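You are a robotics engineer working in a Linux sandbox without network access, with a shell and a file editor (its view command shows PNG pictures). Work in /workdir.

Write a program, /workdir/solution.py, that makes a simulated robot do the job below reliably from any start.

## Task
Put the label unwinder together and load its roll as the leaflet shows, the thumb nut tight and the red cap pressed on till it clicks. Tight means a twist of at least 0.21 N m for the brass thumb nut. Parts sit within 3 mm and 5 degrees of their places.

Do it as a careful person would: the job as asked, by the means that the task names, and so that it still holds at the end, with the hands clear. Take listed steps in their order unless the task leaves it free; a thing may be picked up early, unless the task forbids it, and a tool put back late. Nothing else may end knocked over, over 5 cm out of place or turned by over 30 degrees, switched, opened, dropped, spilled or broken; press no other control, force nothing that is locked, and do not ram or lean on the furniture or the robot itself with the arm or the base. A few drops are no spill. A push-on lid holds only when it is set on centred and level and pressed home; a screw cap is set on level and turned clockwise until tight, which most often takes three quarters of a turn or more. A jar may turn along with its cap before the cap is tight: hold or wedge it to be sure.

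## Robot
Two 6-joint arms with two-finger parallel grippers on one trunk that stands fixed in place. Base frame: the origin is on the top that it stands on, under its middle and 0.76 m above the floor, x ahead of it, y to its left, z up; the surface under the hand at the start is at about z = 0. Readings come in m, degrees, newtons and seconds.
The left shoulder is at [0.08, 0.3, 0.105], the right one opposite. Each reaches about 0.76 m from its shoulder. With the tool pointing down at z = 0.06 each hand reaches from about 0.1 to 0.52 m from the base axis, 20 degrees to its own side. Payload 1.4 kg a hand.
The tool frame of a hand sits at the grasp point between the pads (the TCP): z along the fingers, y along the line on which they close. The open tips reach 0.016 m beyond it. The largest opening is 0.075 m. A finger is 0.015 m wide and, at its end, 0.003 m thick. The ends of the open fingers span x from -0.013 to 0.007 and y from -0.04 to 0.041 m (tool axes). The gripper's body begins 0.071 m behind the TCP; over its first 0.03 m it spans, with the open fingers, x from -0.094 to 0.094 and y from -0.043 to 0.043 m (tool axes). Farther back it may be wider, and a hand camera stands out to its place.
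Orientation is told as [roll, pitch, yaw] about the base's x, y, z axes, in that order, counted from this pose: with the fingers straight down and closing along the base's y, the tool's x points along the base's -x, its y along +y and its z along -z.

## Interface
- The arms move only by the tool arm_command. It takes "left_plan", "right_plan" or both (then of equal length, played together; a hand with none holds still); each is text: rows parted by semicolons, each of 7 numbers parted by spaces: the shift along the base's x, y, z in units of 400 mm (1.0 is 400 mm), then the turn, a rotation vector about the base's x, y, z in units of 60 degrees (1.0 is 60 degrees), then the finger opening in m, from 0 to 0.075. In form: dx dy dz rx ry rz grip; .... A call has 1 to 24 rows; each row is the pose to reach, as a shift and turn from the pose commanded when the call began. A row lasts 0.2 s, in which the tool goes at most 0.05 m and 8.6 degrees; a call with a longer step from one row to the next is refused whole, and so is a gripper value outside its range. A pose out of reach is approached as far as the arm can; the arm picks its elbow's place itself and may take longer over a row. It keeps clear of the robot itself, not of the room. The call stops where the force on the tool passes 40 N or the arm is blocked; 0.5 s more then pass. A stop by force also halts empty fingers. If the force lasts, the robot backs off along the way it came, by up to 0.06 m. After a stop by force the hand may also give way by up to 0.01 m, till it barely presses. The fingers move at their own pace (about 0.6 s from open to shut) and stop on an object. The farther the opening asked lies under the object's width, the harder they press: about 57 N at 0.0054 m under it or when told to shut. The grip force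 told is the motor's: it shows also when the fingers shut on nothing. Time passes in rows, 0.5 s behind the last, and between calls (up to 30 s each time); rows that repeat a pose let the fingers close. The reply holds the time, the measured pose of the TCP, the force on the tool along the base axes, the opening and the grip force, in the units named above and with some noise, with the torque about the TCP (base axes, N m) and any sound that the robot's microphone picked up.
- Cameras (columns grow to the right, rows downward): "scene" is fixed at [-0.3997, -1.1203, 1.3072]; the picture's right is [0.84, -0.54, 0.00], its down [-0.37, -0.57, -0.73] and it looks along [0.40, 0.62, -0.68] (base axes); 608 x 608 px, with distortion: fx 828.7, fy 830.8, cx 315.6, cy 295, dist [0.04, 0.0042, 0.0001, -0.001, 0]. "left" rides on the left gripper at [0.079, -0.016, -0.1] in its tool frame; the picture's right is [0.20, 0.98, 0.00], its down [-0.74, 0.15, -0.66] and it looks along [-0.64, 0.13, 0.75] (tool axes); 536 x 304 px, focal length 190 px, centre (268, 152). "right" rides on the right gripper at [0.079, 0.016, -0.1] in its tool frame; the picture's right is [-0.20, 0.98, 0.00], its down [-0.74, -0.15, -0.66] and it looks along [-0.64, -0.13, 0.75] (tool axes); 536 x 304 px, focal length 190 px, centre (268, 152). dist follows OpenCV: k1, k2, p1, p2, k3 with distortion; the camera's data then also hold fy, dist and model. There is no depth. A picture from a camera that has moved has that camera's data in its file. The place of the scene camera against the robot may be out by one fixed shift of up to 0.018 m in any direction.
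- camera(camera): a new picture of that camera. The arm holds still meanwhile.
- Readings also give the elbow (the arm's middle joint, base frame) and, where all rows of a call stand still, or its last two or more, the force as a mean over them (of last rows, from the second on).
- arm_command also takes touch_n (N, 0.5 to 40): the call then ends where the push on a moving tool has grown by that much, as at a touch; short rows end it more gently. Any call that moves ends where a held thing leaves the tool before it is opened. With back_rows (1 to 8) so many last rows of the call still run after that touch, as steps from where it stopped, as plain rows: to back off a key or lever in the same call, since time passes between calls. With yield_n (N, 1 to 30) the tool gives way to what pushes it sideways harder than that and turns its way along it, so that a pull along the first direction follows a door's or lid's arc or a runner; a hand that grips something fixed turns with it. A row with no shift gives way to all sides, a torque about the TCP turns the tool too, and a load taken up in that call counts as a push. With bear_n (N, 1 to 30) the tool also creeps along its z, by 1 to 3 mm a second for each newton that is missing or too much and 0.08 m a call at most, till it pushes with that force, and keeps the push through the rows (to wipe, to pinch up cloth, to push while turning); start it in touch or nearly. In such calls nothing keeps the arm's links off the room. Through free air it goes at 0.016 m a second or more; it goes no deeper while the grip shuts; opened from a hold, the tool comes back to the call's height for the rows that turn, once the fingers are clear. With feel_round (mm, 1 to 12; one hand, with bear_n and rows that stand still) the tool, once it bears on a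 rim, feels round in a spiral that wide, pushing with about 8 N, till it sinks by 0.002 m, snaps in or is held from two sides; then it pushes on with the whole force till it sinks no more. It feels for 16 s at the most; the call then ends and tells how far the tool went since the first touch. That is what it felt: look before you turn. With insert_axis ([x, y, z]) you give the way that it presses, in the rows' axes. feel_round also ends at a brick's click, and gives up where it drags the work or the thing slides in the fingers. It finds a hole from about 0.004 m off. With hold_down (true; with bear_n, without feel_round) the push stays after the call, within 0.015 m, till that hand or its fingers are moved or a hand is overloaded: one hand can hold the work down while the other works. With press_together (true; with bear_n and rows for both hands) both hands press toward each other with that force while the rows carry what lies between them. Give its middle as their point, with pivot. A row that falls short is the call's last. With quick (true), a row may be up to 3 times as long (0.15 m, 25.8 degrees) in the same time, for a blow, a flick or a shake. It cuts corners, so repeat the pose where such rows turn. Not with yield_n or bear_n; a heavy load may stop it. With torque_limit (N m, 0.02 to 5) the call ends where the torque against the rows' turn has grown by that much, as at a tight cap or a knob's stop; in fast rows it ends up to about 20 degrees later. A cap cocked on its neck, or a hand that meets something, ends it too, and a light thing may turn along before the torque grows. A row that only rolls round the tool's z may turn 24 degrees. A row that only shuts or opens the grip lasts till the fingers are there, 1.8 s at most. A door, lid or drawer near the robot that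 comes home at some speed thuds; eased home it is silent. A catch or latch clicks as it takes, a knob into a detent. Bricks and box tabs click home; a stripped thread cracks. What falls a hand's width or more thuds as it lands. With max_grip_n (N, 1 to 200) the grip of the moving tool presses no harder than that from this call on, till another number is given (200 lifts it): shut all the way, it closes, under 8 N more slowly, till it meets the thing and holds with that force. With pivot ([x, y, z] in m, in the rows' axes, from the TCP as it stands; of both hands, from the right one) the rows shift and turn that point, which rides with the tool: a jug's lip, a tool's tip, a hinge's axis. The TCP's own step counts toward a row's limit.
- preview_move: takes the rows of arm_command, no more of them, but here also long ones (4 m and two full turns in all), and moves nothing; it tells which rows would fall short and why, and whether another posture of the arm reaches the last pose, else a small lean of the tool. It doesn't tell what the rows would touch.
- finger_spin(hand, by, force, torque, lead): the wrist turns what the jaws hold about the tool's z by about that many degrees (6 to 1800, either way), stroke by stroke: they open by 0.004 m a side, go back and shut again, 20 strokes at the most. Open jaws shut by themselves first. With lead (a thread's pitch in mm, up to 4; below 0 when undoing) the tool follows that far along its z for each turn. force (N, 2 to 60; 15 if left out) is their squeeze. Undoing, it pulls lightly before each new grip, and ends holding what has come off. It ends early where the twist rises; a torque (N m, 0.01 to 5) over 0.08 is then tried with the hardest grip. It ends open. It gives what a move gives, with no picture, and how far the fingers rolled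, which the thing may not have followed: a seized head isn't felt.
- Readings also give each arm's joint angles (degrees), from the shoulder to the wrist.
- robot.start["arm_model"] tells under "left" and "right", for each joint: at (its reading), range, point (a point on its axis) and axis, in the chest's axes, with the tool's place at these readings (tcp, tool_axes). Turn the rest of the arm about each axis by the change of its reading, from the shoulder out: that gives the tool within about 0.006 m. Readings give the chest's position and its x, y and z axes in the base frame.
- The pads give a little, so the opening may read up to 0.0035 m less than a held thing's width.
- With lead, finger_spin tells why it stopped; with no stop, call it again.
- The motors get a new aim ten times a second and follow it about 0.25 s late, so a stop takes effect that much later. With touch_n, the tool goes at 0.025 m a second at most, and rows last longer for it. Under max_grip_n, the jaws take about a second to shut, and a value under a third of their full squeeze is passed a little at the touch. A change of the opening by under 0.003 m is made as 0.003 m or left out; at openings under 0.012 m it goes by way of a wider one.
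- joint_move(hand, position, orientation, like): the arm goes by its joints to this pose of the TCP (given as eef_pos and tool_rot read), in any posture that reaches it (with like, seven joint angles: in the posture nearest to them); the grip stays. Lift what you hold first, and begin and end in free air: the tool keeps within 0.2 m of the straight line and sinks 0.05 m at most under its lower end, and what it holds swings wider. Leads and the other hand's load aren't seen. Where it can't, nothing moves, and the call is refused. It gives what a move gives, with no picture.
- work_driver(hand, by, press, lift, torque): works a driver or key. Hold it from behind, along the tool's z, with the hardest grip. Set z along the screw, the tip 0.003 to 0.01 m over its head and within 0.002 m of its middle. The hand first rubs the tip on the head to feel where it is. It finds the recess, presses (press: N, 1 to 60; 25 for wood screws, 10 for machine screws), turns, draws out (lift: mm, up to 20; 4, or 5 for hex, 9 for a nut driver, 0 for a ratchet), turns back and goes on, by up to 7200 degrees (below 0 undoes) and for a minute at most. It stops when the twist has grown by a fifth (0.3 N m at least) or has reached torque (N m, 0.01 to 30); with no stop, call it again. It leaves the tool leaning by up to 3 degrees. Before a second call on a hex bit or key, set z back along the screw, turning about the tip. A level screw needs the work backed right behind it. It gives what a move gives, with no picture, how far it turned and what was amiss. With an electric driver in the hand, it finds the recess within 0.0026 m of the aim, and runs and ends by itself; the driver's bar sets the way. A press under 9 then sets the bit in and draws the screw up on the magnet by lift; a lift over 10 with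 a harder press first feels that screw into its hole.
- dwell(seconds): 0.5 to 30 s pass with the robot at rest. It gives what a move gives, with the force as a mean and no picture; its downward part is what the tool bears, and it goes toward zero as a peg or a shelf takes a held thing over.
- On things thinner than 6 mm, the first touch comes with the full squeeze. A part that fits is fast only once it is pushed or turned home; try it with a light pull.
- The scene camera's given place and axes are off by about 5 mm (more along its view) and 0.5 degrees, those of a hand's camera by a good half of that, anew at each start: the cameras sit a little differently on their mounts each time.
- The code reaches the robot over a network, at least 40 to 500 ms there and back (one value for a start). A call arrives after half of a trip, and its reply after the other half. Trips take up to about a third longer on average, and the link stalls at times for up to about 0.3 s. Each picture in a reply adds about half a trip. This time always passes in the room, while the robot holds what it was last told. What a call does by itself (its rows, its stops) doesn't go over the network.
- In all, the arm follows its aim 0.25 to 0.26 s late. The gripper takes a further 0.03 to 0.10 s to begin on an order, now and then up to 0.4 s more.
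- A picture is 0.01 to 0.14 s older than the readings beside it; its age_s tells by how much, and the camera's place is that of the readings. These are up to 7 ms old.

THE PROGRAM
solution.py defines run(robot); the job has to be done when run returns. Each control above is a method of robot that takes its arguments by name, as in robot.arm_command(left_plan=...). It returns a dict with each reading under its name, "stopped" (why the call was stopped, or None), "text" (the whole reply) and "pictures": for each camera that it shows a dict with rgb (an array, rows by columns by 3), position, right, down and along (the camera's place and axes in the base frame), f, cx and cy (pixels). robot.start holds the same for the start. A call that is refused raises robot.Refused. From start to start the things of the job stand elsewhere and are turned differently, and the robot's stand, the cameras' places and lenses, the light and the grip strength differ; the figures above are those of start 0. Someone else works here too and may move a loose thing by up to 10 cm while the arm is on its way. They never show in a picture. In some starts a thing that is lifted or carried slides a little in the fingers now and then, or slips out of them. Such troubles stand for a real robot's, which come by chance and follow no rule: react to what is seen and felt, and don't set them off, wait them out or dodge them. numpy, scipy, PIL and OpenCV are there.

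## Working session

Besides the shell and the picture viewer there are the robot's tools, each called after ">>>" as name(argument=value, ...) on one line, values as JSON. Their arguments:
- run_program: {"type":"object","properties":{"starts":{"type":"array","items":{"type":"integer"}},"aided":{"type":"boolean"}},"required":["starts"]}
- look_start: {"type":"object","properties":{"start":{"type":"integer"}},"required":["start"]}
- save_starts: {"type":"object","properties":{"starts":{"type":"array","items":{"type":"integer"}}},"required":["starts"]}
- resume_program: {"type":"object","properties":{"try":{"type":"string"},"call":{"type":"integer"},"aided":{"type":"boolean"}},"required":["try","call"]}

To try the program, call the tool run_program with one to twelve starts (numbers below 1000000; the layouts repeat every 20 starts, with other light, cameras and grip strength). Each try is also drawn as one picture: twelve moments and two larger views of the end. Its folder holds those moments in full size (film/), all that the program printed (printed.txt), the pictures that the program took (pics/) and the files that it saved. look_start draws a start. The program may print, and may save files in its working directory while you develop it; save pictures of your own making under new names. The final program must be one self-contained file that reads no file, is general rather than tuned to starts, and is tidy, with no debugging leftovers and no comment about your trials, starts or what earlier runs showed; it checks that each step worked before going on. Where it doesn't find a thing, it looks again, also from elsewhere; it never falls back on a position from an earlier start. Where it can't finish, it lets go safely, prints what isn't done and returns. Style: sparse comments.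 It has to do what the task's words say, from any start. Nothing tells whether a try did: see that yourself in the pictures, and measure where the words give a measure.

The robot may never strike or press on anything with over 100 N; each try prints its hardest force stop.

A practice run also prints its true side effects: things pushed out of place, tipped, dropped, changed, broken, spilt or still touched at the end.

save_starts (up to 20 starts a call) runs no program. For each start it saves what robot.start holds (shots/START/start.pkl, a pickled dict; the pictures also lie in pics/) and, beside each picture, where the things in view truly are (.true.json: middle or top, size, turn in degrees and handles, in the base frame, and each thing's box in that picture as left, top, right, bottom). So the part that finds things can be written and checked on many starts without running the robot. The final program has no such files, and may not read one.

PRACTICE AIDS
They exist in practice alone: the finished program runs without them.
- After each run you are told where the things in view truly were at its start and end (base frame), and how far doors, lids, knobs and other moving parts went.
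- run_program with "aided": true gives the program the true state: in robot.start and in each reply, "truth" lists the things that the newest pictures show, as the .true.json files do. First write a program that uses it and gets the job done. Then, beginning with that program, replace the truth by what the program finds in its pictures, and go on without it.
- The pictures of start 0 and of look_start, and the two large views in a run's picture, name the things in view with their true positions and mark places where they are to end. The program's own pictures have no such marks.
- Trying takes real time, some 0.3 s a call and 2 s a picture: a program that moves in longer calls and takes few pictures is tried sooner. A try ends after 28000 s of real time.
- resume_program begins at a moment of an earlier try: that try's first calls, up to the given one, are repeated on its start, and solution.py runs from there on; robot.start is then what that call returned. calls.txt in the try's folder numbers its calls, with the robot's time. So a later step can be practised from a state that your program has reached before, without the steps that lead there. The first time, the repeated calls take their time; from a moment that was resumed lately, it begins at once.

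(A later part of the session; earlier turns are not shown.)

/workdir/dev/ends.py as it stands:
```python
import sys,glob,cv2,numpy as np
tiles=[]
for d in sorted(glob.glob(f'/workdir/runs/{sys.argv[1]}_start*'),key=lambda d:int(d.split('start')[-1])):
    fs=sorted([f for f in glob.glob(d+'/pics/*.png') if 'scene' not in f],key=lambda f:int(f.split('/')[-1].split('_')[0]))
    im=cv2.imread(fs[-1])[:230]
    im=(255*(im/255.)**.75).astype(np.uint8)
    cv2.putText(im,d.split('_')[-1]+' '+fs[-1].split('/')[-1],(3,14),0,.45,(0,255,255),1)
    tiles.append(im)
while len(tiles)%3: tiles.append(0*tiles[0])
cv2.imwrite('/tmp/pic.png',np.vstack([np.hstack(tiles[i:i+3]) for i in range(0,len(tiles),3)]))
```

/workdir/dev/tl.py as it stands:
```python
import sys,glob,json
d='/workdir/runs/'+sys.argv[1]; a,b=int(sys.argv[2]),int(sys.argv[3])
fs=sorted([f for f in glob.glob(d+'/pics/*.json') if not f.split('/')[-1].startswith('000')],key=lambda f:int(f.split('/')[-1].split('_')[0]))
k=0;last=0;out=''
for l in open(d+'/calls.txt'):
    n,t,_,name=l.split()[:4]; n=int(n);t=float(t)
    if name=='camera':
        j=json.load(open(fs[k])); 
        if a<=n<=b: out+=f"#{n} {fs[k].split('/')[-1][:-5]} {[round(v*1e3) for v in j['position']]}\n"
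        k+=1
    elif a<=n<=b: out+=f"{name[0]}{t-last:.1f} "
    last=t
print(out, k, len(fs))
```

>>> run_program(starts=[108,109,110,111,112,113,114,115,116,117,118,119])

```text
start 108: the program ran to its end; ended at 925 s after 519 calls; force stops 0; side effects: none; picture: runs/041_start108/film.png
truly, at the start (base frame, m): unwinder base middle [0.209, 0.046, 0.053], turned 121.0 degrees; brake collar middle [0.303, -0.308, 0.01], turned -82.0 degrees; blue hub flange middle [0.295, 0.372, 0.017], turned -99.0 degrees; blank label roll middle [0.393, -0.299, 0.025], turned -82.0 degrees; orange top flange middle [0.421, 0.351, 0.013], turned -99.0 degrees; guide roller middle [0.41, -0.383, 0.029], turned -82.0 degrees; brass thumb nut middle [0.339, -0.383, 0.012], turned -82.0 degrees; red post cap middle [0.28, -0.377, 0.012], turned -82.0 degrees; flange tray middle [0.358, 0.362, 0.005], turned -99.0 degrees; unwinder parts tray middle [0.344, -0.347, 0.01], turned -82.0 degrees; status card middle [0.438, -0.535, 0.033], turned -90.0 degrees; done sign stand middle [0.499, -0.535, 0.026], turned -90.0 degrees; in-progress sign stand middle [0.299, -0.535, 0.026], turned -90.0 degrees; left end divider middle [0.495, 0.544, 0.045], turned -91.0 degrees; status card middle [0.652, 0.429, 0.033], turned -91.0 degrees; status card middle [0.238, -0.535, 0.033], turned -90.0 degrees
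truly, at the end (base frame, m): unwinder base middle [0.209, 0.047, 0.053], turned 121.0 degrees; blue hub flange middle [0.227, 0.017, 0.039], turned -179.0 degrees; blank label roll middle [0.227, 0.017, 0.05], turned -19.0 degrees; orange top flange middle [0.227, 0.017, 0.079], turned -148.0 degrees; guide roller middle [0.191, 0.116, 0.051], turned -16.0 degrees; brass thumb nut middle [0.227, 0.017, 0.096], turned -32.0 degrees; red post cap middle [0.191, 0.115, 0.086], turned 10.0 degrees; status card middle [0.238, -0.535, 0.033], turned -90.0 degrees; flange tray middle [0.358, 0.362, 0.005], turned -99.0 degrees; in-progress sign stand middle [0.299, -0.535, 0.026], turned -90.0 degrees; unwinder parts tray middle [0.342, -0.347, 0.01], turned -82.0 degrees; status card middle [0.438, -0.535, 0.033], turned -90.0 degrees; done sign stand middle [0.499, -0.535, 0.026], turned -90.0 degrees; left end divider middle [0.495, 0.544, 0.045], turned -91.0 degrees; spare lane divider middle [0.515, -0.625, 0.045], turned -90.0 degrees; label unwinder leaflet middle [0.558, 0.01, 0.133], turned -101.0 degrees
Setback: the brake collar slipped out of the fingers.
Setback: the thumb nut slipped out of the fingers.
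The unwinder is assembled.

start 109: the program ran to its end; ended at 811 s after 531 calls; force stops 0; side effects: none; picture: runs/041_start109/film.png
truly, at the start (base frame, m): unwinder base middle [0.231, -0.199, 0.053], turned 12.0 degrees; brake collar middle [0.255, -0.513, 0.01], turned -77.0 degrees; blue hub flange middle [0.314, 0.151, 0.017], turned -91.0 degrees; blank label roll middle [0.344, -0.498, 0.025], turned -77.0 degrees; orange top flange middle [0.442, 0.15, 0.013], turned -91.0 degrees; guide roller middle [0.367, -0.58, 0.029], turned -77.0 degrees; brass thumb nut middle [0.297, -0.586, 0.012], turned -77.0 degrees; red post cap middle [0.237, -0.584, 0.012], turned -77.0 degrees; left end divider middle [0.445, 0.344, 0.045], turned -91.0 degrees; label unwinder leaflet middle [0.52, -0.163, 0.133], turned -94.0 degrees; flange tray middle [0.378, 0.151, 0.005], turned -91.0 degrees; status card middle [0.602, 0.229, 0.033], turned -91.0 degrees; pending sign stand middle [0.663, 0.228, 0.026], turned -91.0 degrees; unwinder parts tray middle [0.299, -0.549, 0.01], turned -77.0 degrees; tall carton middle [0.317, 0.595, 0.143], turned -97.0 degrees; flat carton middle [0.623, 0.556, 0.053], turned -100.0 degrees
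truly, at the end (base frame, m): unwinder base middle [0.231, -0.199, 0.053], turned 12.0 degrees; blue hub flange middle [0.197, -0.207, 0.039], turned -165.0 degrees; blank label roll middle [0.198, -0.207, 0.05], turned -27.0 degrees; orange top flange middle [0.197, -0.207, 0.079], turned -175.0 degrees; guide roller middle [0.302, -0.205, 0.051], turned -53.0 degrees; brass thumb nut middle [0.196, -0.206, 0.096], turned 10.0 degrees; red post cap middle [0.301, -0.205, 0.086], turned 2.0 degrees; unwinder parts tray middle [0.297, -0.55, 0.01], turned -77.0 degrees; left end divider middle [0.445, 0.344, 0.045], turned -91.0 degrees; flange tray middle [0.378, 0.151, 0.005], turned -91.0 degrees; tall carton middle [0.317, 0.595, 0.143], turned -97.0 degrees; status card middle [0.188, -0.735, 0.033], turned -90.0 degrees; in-progress sign stand middle [0.249, -0.735, 0.026], turned -90.0 degrees; status card middle [0.388, -0.735, 0.033], turned -90.0 degrees; status card middle [0.602, 0.229, 0.033], turned -91.0 degrees; done sign stand middle [0.449, -0.735, 0.026], turned -90.0 degrees
The unwinder is assembled.

start 110: the program ran to its end; ended at 837 s after 536 calls; force stops 0; side effects: none; picture: runs/041_start110/film.png
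truly, at the start (base frame, m): unwinder base middle [0.252, -0.131, 0.053], turned -160.0 degrees; brake collar middle [0.313, -0.488, 0.01], turned -99.0 degrees; blue hub flange middle [0.246, 0.133, 0.017], turned -87.0 degrees; blank label roll middle [0.401, -0.507, 0.025], turned -99.0 degrees; orange top flange middle [0.374, 0.14, 0.013], turned -87.0 degrees; guide roller middle [0.393, -0.592, 0.029], turned -99.0 degrees; brass thumb nut middle [0.325, -0.571, 0.012], turned -99.0 degrees; red post cap middle [0.27, -0.548, 0.012], turned -99.0 degrees; left end divider middle [0.495, 0.344, 0.045], turned -91.0 degrees; unwinder parts tray middle [0.341, -0.538, 0.01], turned -99.0 degrees; flange tray middle [0.31, 0.137, 0.005], turned -87.0 degrees; status card middle [0.238, -0.735, 0.033], turned -90.0 degrees; in-progress sign stand middle [0.299, -0.735, 0.026], turned -90.0 degrees; status card middle [0.652, 0.229, 0.033], turned -91.0 degrees; tall carton middle [0.367, 0.595, 0.143], turned -97.0 degrees; pending sign stand middle [0.713, 0.228, 0.026], turned -91.0 degrees
truly, at the end (base frame, m): unwinder base middle [0.252, -0.131, 0.053], turned -160.0 degrees; blue hub flange middle [0.285, -0.118, 0.039], turned -149.0 degrees; blank label roll middle [0.285, -0.118, 0.05], turned -26.0 degrees; orange top flange middle [0.285, -0.118, 0.079], turned -162.0 degrees; guide roller middle [0.182, -0.135, 0.051], turned -66.0 degrees; brass thumb nut middle [0.285, -0.119, 0.096], turned 10.0 degrees; red post cap middle [0.181, -0.136, 0.086], turned 32.0 degrees; flange tray middle [0.31, 0.136, 0.005], turned -87.0 degrees; unwinder parts tray middle [0.34, -0.539, 0.01], turned -99.0 degrees; left end divider middle [0.495, 0.344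, 0.045], turned -91.0 degrees; status card middle [0.238, -0.735, 0.033], turned -90.0 degrees; in-progress sign stand middle [0.299, -0.735, 0.026], turned -90.0 degrees; status card middle [0.438, -0.735, 0.033], turned -90.0 degrees; status card middle [0.652, 0.229, 0.033], turned -91.0 degrees; done sign stand middle [0.499, -0.735, 0.026], turned -90.0 degrees
Setback: the red cap slipped out of the fingers.
The unwinder is assembled.

start 111: the program ran to its end; ended at 944 s after 558 calls; force stops 0; side effects: none; picture: runs/041_start111/film.png
truly, at the start (base frame, m): unwinder base middle [0.294, -0.21, 0.053], turned 75.0 degrees; brake collar middle [0.324, -0.493, 0.01], turned -76.0 degrees; blue hub flange middle [0.338, 0.199, 0.017], turned -93.0 degrees; blank label roll middle [0.413, -0.475, 0.025], turned -76.0 degrees; orange top flange middle [0.465, 0.192, 0.013], turned -93.0 degrees; guide roller middle [0.438, -0.557, 0.029], turned -76.0 degrees; brass thumb nut middle [0.368, -0.564, 0.012], turned -76.0 degrees; red post cap middle [0.308, -0.564, 0.012], turned -76.0 degrees; left end divider middle [0.495, 0.344, 0.045], turned -91.0 degrees; flange tray middle [0.402, 0.196, 0.005], turned -93.0 degrees; unwinder parts tray middle [0.369, -0.528, 0.01], turned -76.0 degrees; status card middle [0.238, -0.735, 0.033], turned -90.0 degrees; in-progress sign stand middle [0.299, -0.735, 0.026], turned -90.0 degrees; status card middle [0.652, 0.229, 0.033], turned -91.0 degrees; tall carton middle [0.367, 0.595, 0.143], turned -97.0 degrees; pending sign stand middle [0.713, 0.228, 0.026], turned -91.0 degrees
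truly, at the end (base frame, m): unwinder base middle [0.294, -0.21, 0.053], turned 75.0 degrees; blue hub flange middle [0.285, -0.244, 0.039], turned 161.0 degrees; blank label roll middle [0.285, -0.244, 0.05], turned -61.0 degrees; orange top flange middle [0.285, -0.244, 0.079], turned 78.0 degrees; guide roller middle [0.331, -0.15, 0.051], turned -30.0 degrees; brass thumb nut middle [0.285, -0.244, 0.096], turned -20.0 degrees; red post cap middle [0.331, -0.15, 0.086], turned -5.0 degrees; flange tray middle [0.401, 0.196, 0.005], turned -93.0 degrees; unwinder parts tray middle [0.371, -0.525, 0.01], turned -76.0 degrees; left end divider middle [0.495, 0.344, 0.045], turned -91.0 degrees; tall carton middle [0.367, 0.595, 0.143], turned -97.0 degrees; status card middle [0.238, -0.735, 0.033], turned -90.0 degrees; in-progress sign stand middle [0.299, -0.735, 0.026], turned -90.0 degrees; status card middle [0.438, -0.735, 0.033], turned -90.0 degrees; status card middle [0.652, 0.229, 0.033], turned -91.0 degrees
The unwinder is assembled.

start 112: the program ran to its end; ended at 851 s after 529 calls; force stops 0; side effects: none; picture: runs/041_start112/film.png
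truly, at the start (base frame, m): unwinder base middle [0.229, -0.216, 0.053], turned 60.0 degrees; brake collar middle [0.231, -0.566, 0.01], turned -83.0 degrees; blue hub flange middle [0.318, 0.094, 0.017], turned -72.0 degrees; blank label roll middle [0.321, -0.559, 0.025], turned -83.0 degrees; orange top flange middle [0.44, 0.132, 0.013], turned -72.0 degrees; guide roller middle [0.337, -0.643, 0.029], turned -83.0 degrees; brass thumb nut middle [0.266, -0.642, 0.012], turned -83.0 degrees; red post cap middle [0.206, -0.634, 0.012], turned -83.0 degrees; left end divider middle [0.445, 0.294, 0.045], turned -91.0 degrees; status card middle [0.188, -0.785, 0.033], turned -90.0 degrees; flange tray middle [0.379, 0.113, 0.005], turned -72.0 degrees; in-progress sign stand middle [0.249, -0.785, 0.026], turned -90.0 degrees; unwinder parts tray middle [0.271, -0.606, 0.01], turned -83.0 degrees; status card middle [0.602, 0.179, 0.033], turned -91.0 degrees; tall carton middle [0.317, 0.545, 0.143], turned -97.0 degrees; pending sign stand middle [0.663, 0.178, 0.026], turned -91.0 degrees
truly, at the end (base frame, m): unwinder base middle [0.229, -0.216, 0.053], turned 60.0 degrees; blue hub flange middle [0.213, -0.247, 0.039], turned -75.0 degrees; blank label roll middle [0.213, -0.247, 0.05], turned -25.0 degrees; orange top flange middle [0.212, -0.247, 0.079], turned 172.0 degrees; guide roller middle [0.281, -0.167, 0.051], turned -46.0 degrees; brass thumb nut middle [0.212, -0.247, 0.096], turned -5.0 degrees; red post cap middle [0.28, -0.167, 0.086], turned 12.0 degrees; left end divider middle [0.445, 0.294, 0.045], turned -91.0 degrees; tall carton middle [0.317, 0.545, 0.143], turned -97.0 degrees; unwinder parts tray middle [0.27, -0.607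, 0.01], turned -83.0 degrees; flange tray middle [0.379, 0.113, 0.005], turned -72.0 degrees; label unwinder leaflet middle [0.469, -0.255, 0.133], turned -96.0 degrees; status card middle [0.188, -0.785, 0.033], turned -90.0 degrees; in-progress sign stand middle [0.249, -0.785, 0.026], turned -90.0 degrees; status card middle [0.602, 0.179, 0.033], turned -91.0 degrees; status card middle [0.388, -0.785, 0.033], turned -90.0 degrees
The unwinder is assembled.

start 113: the program ran to its end; ended at 821 s after 539 calls; force stops 0; side effects: none; picture: runs/041_start113/film.png
truly, at the start (base frame, m): unwinder base middle [0.21, -0.048, 0.053], turned 180.0 degrees; brake collar middle [0.313, -0.396, 0.01], turned -94.0 degrees; blue hub flange middle [0.271, 0.262, 0.017], turned -88.0 degrees; blank label roll middle [0.402, -0.407, 0.025], turned -94.0 degrees; orange top flange middle [0.399, 0.267, 0.013], turned -88.0 degrees; guide roller middle [0.402, -0.492, 0.029], turned -94.0 degrees; brass thumb nut middle [0.332, -0.477, 0.012], turned -94.0 degrees; red post cap middle [0.276, -0.458, 0.012], turned -94.0 degrees; flange tray middle [0.335, 0.265, 0.005], turned -88.0 degrees; unwinder parts tray middle [0.345, -0.443, 0.01], turned -94.0 degrees; status card middle [0.238, -0.635, 0.033], turned -90.0 degrees; in-progress sign stand middle [0.299, -0.635, 0.026], turned -90.0 degrees; left end divider middle [0.495, 0.444, 0.045], turned -91.0 degrees; status card middle [0.438, -0.635, 0.033], turned -90.0 degrees; status card middle [0.652, 0.329, 0.033], turned -91.0 degrees; done sign stand middle [0.499, -0.635, 0.026], turned -90.0 degrees
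truly, at the end (base frame, m): unwinder base middle [0.21, -0.048, 0.053], turned 180.0 degrees; blue hub flange middle [0.245, -0.048, 0.039], turned -140.0 degrees; blank label roll middle [0.245, -0.048, 0.05], turned 18.0 degrees; orange top flange middle [0.245, -0.048, 0.079], turned -176.0 degrees; guide roller middle [0.141, -0.028, 0.051], turned 1.0 degrees; brass thumb nut middle [0.245, -0.048, 0.096], turned -44.0 degrees; red post cap middle [0.142, -0.028, 0.086], turned 8.0 degrees; flange tray middle [0.336, 0.265, 0.005], turned -88.0 degrees; unwinder parts tray middle [0.345, -0.442, 0.01], turned -94.0 degrees; status card middle [0.238, -0.635, 0.033], turned -90.0 degrees; in-progress sign stand middle [0.299, -0.635, 0.026], turned -90.0 degrees; left end divider middle [0.495, 0.444, 0.045], turned -91.0 degrees; status card middle [0.438, -0.635, 0.033], turned -90.0 degrees; done sign stand middle [0.499, -0.635, 0.026], turned -90.0 degrees; tall carton middle [0.367, 0.695, 0.143], turned -97.0 degrees; status card middle [0.652, 0.329, 0.033], turned -91.0 degrees
Setback: the brake collar is not where it was.
Setback: the orange top flange slipped out of the fingers.
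Setback: the orange top flange slipped out of the fingers.
Setback: the orange top flange slipped out of the fingers.
The unwinder is assembled.

start 114: the program ran to its end; ended at 742 s after 533 calls; force stops 1, the hardest at 40 N; side effects: none; picture: runs/041_start114/film.png
truly, at the start (base frame, m): unwinder base middle [0.2, -0.008, 0.053], turned 177.0 degrees; brake collar middle [0.316, -0.306, 0.01], turned -69.0 degrees; blue hub flange middle [0.285, 0.386, 0.017], turned -89.0 degrees; blank label roll middle [0.402, -0.279, 0.025], turned -69.0 degrees; orange top flange middle [0.413, 0.388, 0.013], turned -89.0 degrees; guide roller middle [0.437, -0.357, 0.029], turned -69.0 degrees; brass thumb nut middle [0.368, -0.372, 0.012], turned -69.0 degrees; red post cap middle [0.308, -0.379, 0.012], turned -69.0 degrees; unwinder parts tray middle [0.365, -0.336, 0.01], turned -69.0 degrees; flange tray middle [0.349, 0.387, 0.005], turned -89.0 degrees; label unwinder leaflet middle [0.527, 0.033, 0.133], turned -74.0 degrees; status card middle [0.438, -0.535, 0.033], turned -90.0 degrees; done sign stand middle [0.499, -0.535, 0.026], turned -90.0 degrees; in-progress sign stand middle [0.299, -0.535, 0.026], turned -90.0 degrees; status card middle [0.238, -0.535, 0.033], turned -90.0 degrees; spare lane divider middle [0.515, -0.625, 0.045], turned -90.0 degrees
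truly, at the end (base frame, m): unwinder base middle [0.2, -0.008, 0.053], turned 177.0 degrees; blue hub flange middle [0.235, -0.009, 0.039], turned 167.0 degrees; blank label roll middle [0.235, -0.01, 0.05], turned -41.0 degrees; orange top flange middle [0.236, -0.009, 0.079], turned 170.0 degrees; guide roller middle [0.134, 0.017, 0.051], turned -43.0 degrees; brass thumb nut middle [0.235, -0.01, 0.096], turned -13.0 degrees; red post cap middle [0.134, 0.016, 0.086], turned 28.0 degrees; status card middle [0.238, -0.535, 0.033], turned -90.0 degrees; in-progress sign stand middle [0.299, -0.535, 0.026], turned -90.0 degrees; flange tray middle [0.349, 0.387, 0.005], turned -89.0 degrees; unwinder parts tray middle [0.366, -0.334, 0.01], turned -70.0 degrees; status card middle [0.438, -0.535, 0.033], turned -90.0 degrees; done sign stand middle [0.499, -0.535, 0.026], turned -90.0 degrees; left end divider middle [0.495, 0.544, 0.045], turned -91.0 degrees; label unwinder leaflet middle [0.527, 0.033, 0.133], turned -74.0 degrees; spare lane divider middle [0.515, -0.625, 0.045], turned -90.0 degrees
The unwinder is assembled.

start 115: the program ran to its end; ended at 780 s after 476 calls; force stops 0; side effects: none; picture: runs/041_start115/film.png
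truly, at the start (base frame, m): unwinder base middle [0.205, -0.145, 0.053], turned -63.0 degrees; brake collar middle [0.258, -0.427, 0.01], turned -88.0 degrees; blue hub flange middle [0.259, 0.218, 0.017], turned -90.0 degrees; blank label roll middle [0.348, -0.429, 0.025], turned -88.0 degrees; orange top flange middle [0.387, 0.217, 0.013], turned -90.0 degrees; guide roller middle [0.356, -0.514, 0.029], turned -88.0 degrees; brass thumb nut middle [0.286, -0.506, 0.012], turned -88.0 degrees; red post cap middle [0.228, -0.493, 0.012], turned -88.0 degrees; left end divider middle [0.445, 0.394, 0.045], turned -91.0 degrees; unwinder parts tray middle [0.295, -0.471, 0.01], turned -88.0 degrees; flange tray middle [0.323, 0.218, 0.005], turned -90.0 degrees; status card middle [0.188, -0.685, 0.033], turned -90.0 degrees; in-progress sign stand middle [0.249, -0.685, 0.026], turned -90.0 degrees; status card middle [0.602, 0.279, 0.033], turned -91.0 degrees; status card middle [0.388, -0.685, 0.033], turned -90.0 degrees; pending sign stand middle [0.663, 0.278, 0.026], turned -91.0 degrees
truly, at the end (base frame, m): unwinder base middle [0.205, -0.145, 0.053], turned -63.0 degrees; blue hub flange middle [0.189, -0.113, 0.039], turned -160.0 degrees; blank label roll middle [0.189, -0.113, 0.05], turned -5.0 degrees; orange top flange middle [0.188, -0.114, 0.079], turned -169.0 degrees; guide roller middle [0.218, -0.215, 0.051], turned -20.0 degrees; brass thumb nut middle [0.189, -0.114, 0.096], turned -39.0 degrees; red post cap middle [0.217, -0.215, 0.086], turned -7.0 degrees; flange tray middle [0.323, 0.217, 0.005], turned -90.0 degrees; unwinder parts tray middle [0.295, -0.47, 0.01], turned -88.0 degrees; left end divider middle [0.445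, 0.394, 0.045], turned -91.0 degrees; status card middle [0.188, -0.685, 0.033], turned -90.0 degrees; in-progress sign stand middle [0.249, -0.685, 0.026], turned -90.0 degrees; tall carton middle [0.317, 0.645, 0.143], turned -97.0 degrees; status card middle [0.388, -0.685, 0.033], turned -90.0 degrees; status card middle [0.602, 0.279, 0.033], turned -91.0 degrees; done sign stand middle [0.449, -0.685, 0.026], turned -90.0 degrees
The unwinder is assembled.

start 116: the program ran to its end; ended at 837 s after 478 calls; force stops 0; side effects: none; picture: runs/041_start116/film.png
truly, at the start (base frame, m): unwinder base middle [0.337, -0.051, 0.053], turned -47.0 degrees; brake collar middle [0.405, -0.369, 0.01], turned -85.0 degrees; blue hub flange middle [0.299, 0.255, 0.017], turned -96.0 degrees; blank label roll middle [0.495, -0.367, 0.025], turned -85.0 degrees; orange top flange middle [0.427, 0.243, 0.013], turned -96.0 degrees; guide roller middle [0.506, -0.452, 0.029], turned -85.0 degrees; brass thumb nut middle [0.436, -0.447, 0.012], turned -85.0 degrees; red post cap middle [0.377, -0.437, 0.012], turned -85.0 degrees; flange tray middle [0.363, 0.249, 0.005], turned -96.0 degrees; status card middle [0.238, -0.635, 0.033], turned -90.0 degrees; in-progress sign stand middle [0.299, -0.635, 0.026], turned -90.0 degrees; left end divider middle [0.495, 0.444, 0.045], turned -91.0 degrees; unwinder parts tray middle [0.443, -0.412, 0.01], turned -85.0 degrees; status card middle [0.438, -0.635, 0.033], turned -90.0 degrees; status card middle [0.652, 0.329, 0.033], turned -91.0 degrees; done sign stand middle [0.499, -0.635, 0.026], turned -90.0 degrees
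truly, at the end (base frame, m): unwinder base middle [0.337, -0.051, 0.053], turned -47.0 degrees; blue hub flange middle [0.313, -0.025, 0.039], turned -159.0 degrees; blank label roll middle [0.312, -0.025, 0.05], turned -136.0 degrees; orange top flange middle [0.313, -0.025, 0.079], turned -111.0 degrees; guide roller middle [0.37, -0.113, 0.051], turned -36.0 degrees; brass thumb nut middle [0.313, -0.025, 0.096], turned -13.0 degrees; red post cap middle [0.369, -0.114, 0.086], turned -32.0 degrees; flange tray middle [0.363, 0.249, 0.005], turned -96.0 degrees; status card middle [0.238, -0.635, 0.033], turned -90.0 degrees; in-progress sign stand middle [0.299, -0.635, 0.026], turned -90.0 degrees; unwinder parts tray middle [0.443, -0.411, 0.01], turned -86.0 degrees; left end divider middle [0.495, 0.444, 0.045], turned -91.0 degrees; status card middle [0.438, -0.635, 0.033], turned -90.0 degrees; done sign stand middle [0.499, -0.635, 0.026], turned -90.0 degrees; status card middle [0.652, 0.329, 0.033], turned -91.0 degrees
The unwinder is assembled.

start 117: the program ran to its end; ended at 739 s after 481 calls; force stops 0; side effects: none; picture: runs/041_start117/film.png
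truly, at the start (base frame, m): unwinder base middle [0.284, -0.059, 0.053], turned 91.0 degrees; brake collar middle [0.433, -0.367, 0.01], turned -89.0 degrees; blue hub flange middle [0.268, 0.277, 0.017], turned -93.0 degrees; blank label roll middle [0.523, -0.371, 0.025], turned -89.0 degrees; orange top flange middle [0.396, 0.27, 0.013], turned -93.0 degrees; guide roller middle [0.529, -0.456, 0.029], turned -89.0 degrees; brass thumb nut middle [0.459, -0.447, 0.012], turned -89.0 degrees; red post cap middle [0.401, -0.433, 0.012], turned -89.0 degrees; flange tray middle [0.332, 0.273, 0.005], turned -93.0 degrees; unwinder parts tray middle [0.469, -0.412, 0.01], turned -89.0 degrees; left end divider middle [0.495, 0.444, 0.045], turned -91.0 degrees; label unwinder leaflet middle [0.497, -0.068, 0.133], turned -80.0 degrees; status card middle [0.652, 0.329, 0.033], turned -91.0 degrees; pending sign stand middle [0.713, 0.328, 0.026], turned -91.0 degrees; status card middle [0.438, -0.635, 0.033], turned -90.0 degrees; done sign stand middle [0.499, -0.635, 0.026], turned -90.0 degrees
truly, at the end (base frame, m): unwinder base middle [0.284, -0.059, 0.053], turned 91.0 degrees; blue hub flange middle [0.285, -0.094, 0.039], turned -124.0 degrees; blank label roll middle [0.285, -0.093, 0.05], turned -38.0 degrees; orange top flange middle [0.285, -0.094, 0.079], turned -148.0 degrees; brass thumb nut middle [0.284, -0.094, 0.096], turned 12.0 degrees; red post cap middle [0.302, 0.009, 0.086], turned 48.0 degrees; flange tray middle [0.332, 0.274, 0.005], turned -93.0 degrees; status card middle [0.238, -0.635, 0.033], turned -90.0 degrees; in-progress sign stand middle [0.299, -0.635, 0.026], turned -90.0 degrees; left end divider middle [0.495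, 0.444, 0.045], turned -91.0 degrees; unwinder parts tray middle [0.467, -0.411, 0.01], turned -89.0 degrees; status card middle [0.438, -0.635, 0.033], turned -90.0 degrees; done sign stand middle [0.499, -0.635, 0.026], turned -90.0 degrees; status card middle [0.652, 0.329, 0.033], turned -91.0 degrees
Setback: the blue hub flange is not where it was.
The unwinder is assembled.

start 118: the program ran to its end; ended at 802 s after 528 calls; force stops 0; side effects: none; picture: runs/041_start118/film.png
truly, at the start (base frame, m): unwinder base middle [0.285, -0.255, 0.053], turned 104.0 degrees; brake collar middle [0.388, -0.524, 0.01], turned -97.0 degrees; blue hub flange middle [0.269, 0.145, 0.017], turned -90.0 degrees; blank label roll middle [0.477, -0.54, 0.025], turned -97.0 degrees; orange top flange middle [0.397, 0.145, 0.013], turned -90.0 degrees; guide roller middle [0.472, -0.625, 0.029], turned -97.0 degrees; brass thumb nut middle [0.403, -0.607, 0.012], turned -97.0 degrees; red post cap middle [0.347, -0.585, 0.012], turned -97.0 degrees; left end divider middle [0.495, 0.294, 0.045], turned -91.0 degrees; status card middle [0.238, -0.785, 0.033], turned -90.0 degrees; flange tray middle [0.333, 0.145, 0.005], turned -90.0 degrees; in-progress sign stand middle [0.299, -0.785, 0.026], turned -90.0 degrees; unwinder parts tray middle [0.417, -0.573, 0.01], turned -97.0 degrees; tall carton middle [0.367, 0.545, 0.143], turned -97.0 degrees; status card middle [0.652, 0.179, 0.033], turned -91.0 degrees; status card middle [0.438, -0.785, 0.033], turned -90.0 degrees
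truly, at the end (base frame, m): unwinder base middle [0.285, -0.255, 0.053], turned 104.0 degrees; blue hub flange middle [0.293, -0.288, 0.039], turned -170.0 degrees; blank label roll middle [0.293, -0.288, 0.05], turned -65.0 degrees; orange top flange middle [0.293, -0.289, 0.079], turned 170.0 degrees; guide roller middle [0.288, -0.184, 0.051], turned -33.0 degrees; brass thumb nut middle [0.293, -0.289, 0.096], turned -67.0 degrees; red post cap middle [0.288, -0.184, 0.086], turned -26.0 degrees; flange tray middle [0.333, 0.145, 0.005], turned -90.0 degrees; left end divider middle [0.495, 0.294, 0.045], turned -91.0 degrees; unwinder parts tray middle [0.417, -0.572, 0.01], turned -97.0 degrees; status card middle [0.238, -0.785, 0.033], turned -90.0 degrees; in-progress sign stand middle [0.299, -0.785, 0.026], turned -90.0 degrees
The unwinder is assembled.

start 119: the program ran to its end; ended at 777 s after 563 calls; force stops 1, the hardest at 40 N; side effects: none; picture: runs/041_start119/film.png
truly, at the start (base frame, m): unwinder base middle [0.211, -0.051, 0.053], turned 38.0 degrees; brake collar middle [0.224, -0.345, 0.01], turned -89.0 degrees; blue hub flange middle [0.241, 0.334, 0.017], turned -105.0 degrees; blank label roll middle [0.314, -0.348, 0.025], turned -89.0 degrees; orange top flange middle [0.365, 0.3, 0.013], turned -105.0 degrees; guide roller middle [0.321, -0.432, 0.029], turned -89.0 degrees; brass thumb nut middle [0.251, -0.424, 0.012], turned -89.0 degrees; red post cap middle [0.192, -0.41, 0.012], turned -89.0 degrees; unwinder parts tray middle [0.26, -0.389, 0.01], turned -89.0 degrees; flange tray middle [0.303, 0.317, 0.005], turned -105.0 degrees; in-progress sign stand middle [0.249, -0.585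, 0.026], turned -90.0 degrees; status card middle [0.188, -0.585, 0.033], turned -90.0 degrees; status card middle [0.388, -0.585, 0.033], turned -90.0 degrees; done sign stand middle [0.449, -0.585, 0.026], turned -90.0 degrees; left end divider middle [0.445, 0.494, 0.045], turned -91.0 degrees; status card middle [0.602, 0.379, 0.033], turned -91.0 degrees
truly, at the end (base frame, m): unwinder base middle [0.211, -0.051, 0.053], turned 38.0 degrees; blue hub flange middle [0.184, -0.072, 0.039], turned 140.0 degrees; blank label roll middle [0.185, -0.072, 0.05], turned -66.0 degrees; orange top flange middle [0.183, -0.072, 0.079], turned 175.0 degrees; guide roller middle [0.277, -0.024, 0.051], turned -10.0 degrees; brass thumb nut middle [0.183, -0.072, 0.096], turned -29.0 degrees; red post cap middle [0.277, -0.025, 0.086], turned 8.0 degrees; flange tray middle [0.303, 0.317, 0.005], turned -105.0 degrees; unwinder parts tray middle [0.259, -0.389, 0.01], turned -89.0 degrees; status card middle [0.188, -0.585, 0.033], turned -90.0 degrees; in-progress sign stand middle [0.249, -0.585, 0.026], turned -90.0 degrees; status card middle [0.388, -0.585, 0.033], turned -90.0 degrees; left end divider middle [0.445, 0.494, 0.045], turned -91.0 degrees; done sign stand middle [0.449, -0.585, 0.026], turned -90.0 degrees; status card middle [0.602, 0.379, 0.033], turned -91.0 degrees; spare lane divider middle [0.465, -0.675, 0.045], turned -90.0 degrees
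Setback: the label roll slipped out of the fingers.
The unwinder is assembled.
```

```bash
cd /workdir; cmp solution.py /tmp/final041.py && cp solution.py dev/final041.py; ls -la /tmp/final041.py dev/final041.py; for s in 114 119; do echo == $s; python3 dev/tl.py 041_start$s 125 700 | sed -E 's/ [0-9]+_(l|r)[a-z]+/\1/; s/, / /g; s/a([0-9])/\1/g' | awk '{printf "%s; ", $0}' | sed -E 's/\[[-0-9]+ [-0-9]+ ([0-9]+)\]/z\1/g'; echo; done
```

```text
-rw-r--r-- 1 agent agent 94523 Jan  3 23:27 /tmp/final041.py
-rw-r--r-- 1 agent agent 94523 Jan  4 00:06 dev/final041.py
== 114
#125l z245; 3.3 #127l z248; 2.1 #129l z210; 1.4 #131l z249; 4.8 #133l z173; 1.5 0.7 #136l z136; 0.9 0.9 1.0 0.8 #141l z112; 2.5 #143l z111; 1.7 #145l z170; 5.6 #147l z244; 2.6 #149l z240; 1.4 #151l z235; 1.2 #153l z230; 1.4 0.9 1.0 1.0 1.0 0.9 1.0 1.0 1.0 0.9 1.0 0.8 #166l z148; 1.4 0.8 1.6 1.5 #171l z246; 4.6 0.8 3.4 #175r z247; 3.4 #177r z180; 1.7 0.7 0.8 #181r z141; 0.9 0.8 0.8 1.1 1.0 0.8 #188r z116; 2.4 #190r z115; 1.6 #192r z172; 5.1 #194r z246; 1.2 #196r z233; 2.2 #198r z175; 1.0 #200r z168; 1.0 #202r z169; 1.0 #204r z168; 0.9 1.0 1.0 0.9 0.8 #210r z144; 1.6 1.6 #213r z240; 5.6 0.8 1.4 0.8 #218l z251; 3.2 0.9 #221l z169; 1.5 #223l z137; 0.8 1.0 1.0 0.8 #228l z111; 2.5 #230l z110; 1.8 #232l z166; 5.7 1.4 #235l z242; 1.3 #237l z229; 1.2 #239l z225; 1.4 1.0 1.0 0.9 1.0 0.9 0.8 #247l z183; 1.7 0.8 1.6 1.1 #252l z242; 4.5 2.4 #255r z252; 3.0 #257r z174; 1.5 0.8 #260r z135; 0.9 1.0 1.0 0.8 0.7 #266r z113; 2.5 #268r z113; 1.6 #270r z167; 5.5 0.8 #273r z240; 1.1 #275r z230; 1.0 #277r z220; 1.0 #279r z220; 1.0 #281r z220; 1.0 #283r z220; 1.1 1.0 #286r z203; 1.6 1.0 #289r z237; 1.8 #291r z252; 1.6 #293r z247; 1.6 0.8 0.7 1.4 3.0 #299r z197; 0.9 0.8 0.8 2.3 6.4 d1.5 1.6 5.4 #308r z197; 0.9 2.2 7.4 d1.6 1.6 5.4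 #315r z198; 1.0 2.2 6.6 1.8 4.0 #321r z204; 0.9 1.6 0.8 d1.5 0.8 d1.6 0.8 d1.5 0.8 d1.6 0.8 d1.5 0.8 d1.6 0.7 d1.6 0.8 d1.6 0.7 d1.6 0.8 d1.6 0.7 d1.6 0.8 d1.6 0.7 d1.6 0.8 d1.5 0.8 d1.6 0.8 d1.5 0.8 d1.6 0.8 d1.5 0.8 d1.6 0.9 d1.6 1.6 3.4 #366r z197; 0.9 2.2 5.9 d1.5 1.6 5.4 #373r z197; 0.9 2.2 6.8 d1.6 1.4 5.5 #380r z196; 0.9 0.8 2.2 7.4 d1.5 1.6 5.4 #388r z195; 0.9 0.8 0.8 2.2 5.4 d1.6 1.5 5.4 #397r z192; 0.9 0.8 0.8 2.2 8.2 d1.6 1.5 5.5 #406r z195; 1.0 2.2 7.0 d1.5 1.6 5.4 #413r z196; 0.9 2.4 6.2 d1.6 1.6 5.4 #420r z198; 0.9 2.2 6.2 d1.5 1.6 5.4 #427r z196; 0.9 0.8 2.2 6.4 1.6 4.0 #434r z203; 0.9 0.8 0.8 1.6 0.8 d1.5 0.8 d1.6 0.7 d1.6 0.8 d1.5 0.8 d1.6 0.7 d1.6 0.8 d1.6 1.5 1.2 #455r z248; 4.4 #457r z250; 4.8 #459r z200; 1.5 0.8 #462r z162; 0.9 1.0 0.9 0.9 #467r z138; 3.0 #469r z136; 1.9 #471r z190; 5.5 2.6 #474r z248; 1.3 #476r z238; 1.1 #478r z231; 1.3 1.0 1.0 1.0 1.0 0.9 1.0 1.0 1.0 #488r z165; 1.9 1.5 #491r z254; 5.6 #493r z252; 3.0 #495r z192; 1.5 #497r z155; 0.8 1.0 1.0 0.8 #502r z129; 2.5 #504r z129; 1.6 #506r z184; 5.5 1.5 #509r z239; 1.2 #511r z225; 0.9 #513r z220; 0.9 #515r z217; 1.0 #517r z217; 1.0 #519r z217; 0.9 1.0 0.8 0.8 #524r z206; 1.5 3.0 2.9 4.6 1.6 1.2 #531r z251; 5.8 0.8  143 143; 
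== 119
1.0 0.9 0.8 #128l z108; 2.5 #130l z108; 1.6 #132l z165; 5.5 1.4 #135l z241; 1.1 #137l z224; 0.9 #139l z222; 1.0 #141l z218; 1.2 1.0 0.9 1.0 1.0 1.0 0.9 1.0 1.0 1.0 0.9 1.0 #154l z134; 1.6 0.8 1.6 1.6 #159l z236; 5.5 1.5 #162r z246; 3.3 #164r z182; 1.7 0.8 #167r z148; 1.0 1.0 1.0 0.7 #172r z123; 2.5 #174r z122; 1.6 #176r z178; 2.2 1.6 0.9 0.8 #181r z242; 4.0 #183r z182; 3.3 #185r z141; 3.3 #187r z181; 3.5 #189r z178; 11.1 #191r z186; 1.6 #193r z148; 0.9 1.0 0.9 0.8 0.8 #199r z124; 2.3 #201r z125; 1.6 #203r z182; 5.5 #205r z253; 1.1 #207r z242; 2.2 #209r z179; 1.0 #211r z175; 1.0 #213r z175; 1.0 #215r z177; 1.0 1.0 0.9 1.0 0.8 #221r z151; 1.6 1.6 #224r z244; 5.5 1.0 #227l z246; 3.1 #229l z168; 1.4 #231l z132; 0.9 0.9 1.0 0.8 #236l z108; 2.4 #238l z107; 1.6 #240l z162; 5.7 1.0 #243l z240; 1.1 #245l z226; 0.9 #247l z220; 0.9 #249l z218; 1.0 #251l z218; 1.2 1.0 0.9 1.0 1.0 0.8 #258l z180; 1.7 0.8 1.5 1.2 #263l z239; 5.2 1.2 #266r z244; 3.0 #268r z180; 1.5 #270r z143; 1.0 0.9 1.0 0.8 #275r z118; 2.6 #277r z118; 1.8 #279r z174; 5.6 0.9 #282r z245; 1.3 #284r z236; 1.1 #286r z227; 1.1 #288r z224; 1.1 #290r z224; 1.2 #292r z225; 1.4 1.0 #295r z211; 1.7 0.9 #298r z244; 1.6 #300r z246; 1.6 #302r z243; 1.7 0.8 1.5 3.0 #307r z207; 1.0 0.8 0.9 1.9 5.9 d1.5 1.6 5.4 #316r z207; 0.9 0.8 2.1 5.5 d1.5 1.6 5.4 #324r z209; 0.9 2.0 7.0 d1.6 1.5 5.5 #331r z208; 1.0 0.7 0.8 2.4 5.4 d1.6 1.5 5.4 #340r z208; 0.9 2.0 6.2 d1.6 1.6 5.4 #347r z209; 0.9 0.8 0.8 2.1 5.4 d1.6 1.8 5.5 #356r z207; 0.9 0.8 0.7 2.0 4.7 1.6 2.8 #364r z203; 1.0 0.8 0.7 1.8 0.8 d1.5 0.8 d1.6 0.7 d1.6 1.0 d1.5 0.8 d1.6 0.8 d1.5 0.8 d1.6 0.9 d1.5 0.8 d1.6 0.7 d1.6 0.8 d1.5 0.8 d1.6 0.7 d1.6 0.8 d1.5 0.8 d1.6 0.7 d1.6 0.8 d1.6 0.7 d1.6 0.8 d1.5 0.8 d1.6 1.5 3.2 #411r z208; 0.9 0.8 0.8 2.1 5.5 d1.5 1.6 5.4 #420r z207; 0.9 0.8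 0.9 2.2 5.4 d1.6 1.6 5.4 #429r z209; 0.9 1.9 6.0 d1.5 1.6 5.4 #436r z208; 0.9 2.0 5.8 d1.6 1.5 5.5 #443r z208; 0.9 2.0 5.4 d1.6 1.6 5.4 #450r z207; 0.9 0.7 2.0 1.2 1.6 1.5 #457r z203; 0.9 0.8 1.6 0.7 d1.6 0.8 d1.5 0.8 d1.6 0.7 d1.6 0.8 d1.5 0.8 d1.6 0.8 d1.5 0.8 d1.6 0.7 d1.6 0.8 d1.5 0.9 d1.6 0.8 d1.5 0.8 d1.6 0.7 d1.6 0.8 d1.5 1.6 1.2 #493r z246; 4.4 #495r z245; 3.3 #497r z191; 1.5 #499r z155; 0.8 1.0 1.0 0.8 #504r z129; 2.5 #506r z128; 1.8 #508r z185; 5.7 0.8 #511r z237; 1.1 #513r z224; 1.1 #515r z220; 1.1 1.0 1.0 1.0 0.9 1.0 1.0 1.0 0.9 0.8 #526r z151; 1.8 1.5 #529r z244; 5.9 1.0 #532r z244; 2.8 #534r z177; 1.5 #536r z144; 1.1 0.9 1.0 0.8 #541r z118; 2.4 #543r z117; 1.6 #545r z176; 5.5 2.4 #548r z226; 1.1 #550r z212; 1.2 #552r z204; 1.2 0.8 #555r z194; 1.6 3.0 3.0 4.6 1.5 1.4 #562r z245; 5.7  151 151; 
```

```bash
cd /workdir; ls; cmp solution.py dev/final041.py && echo same; cd dev; python3 ends.py 041; grep -n "def screw_down" -A120 e_job.py | head -260
```

```text
dev
pics
runs
shots
solution.py
start0
same
```

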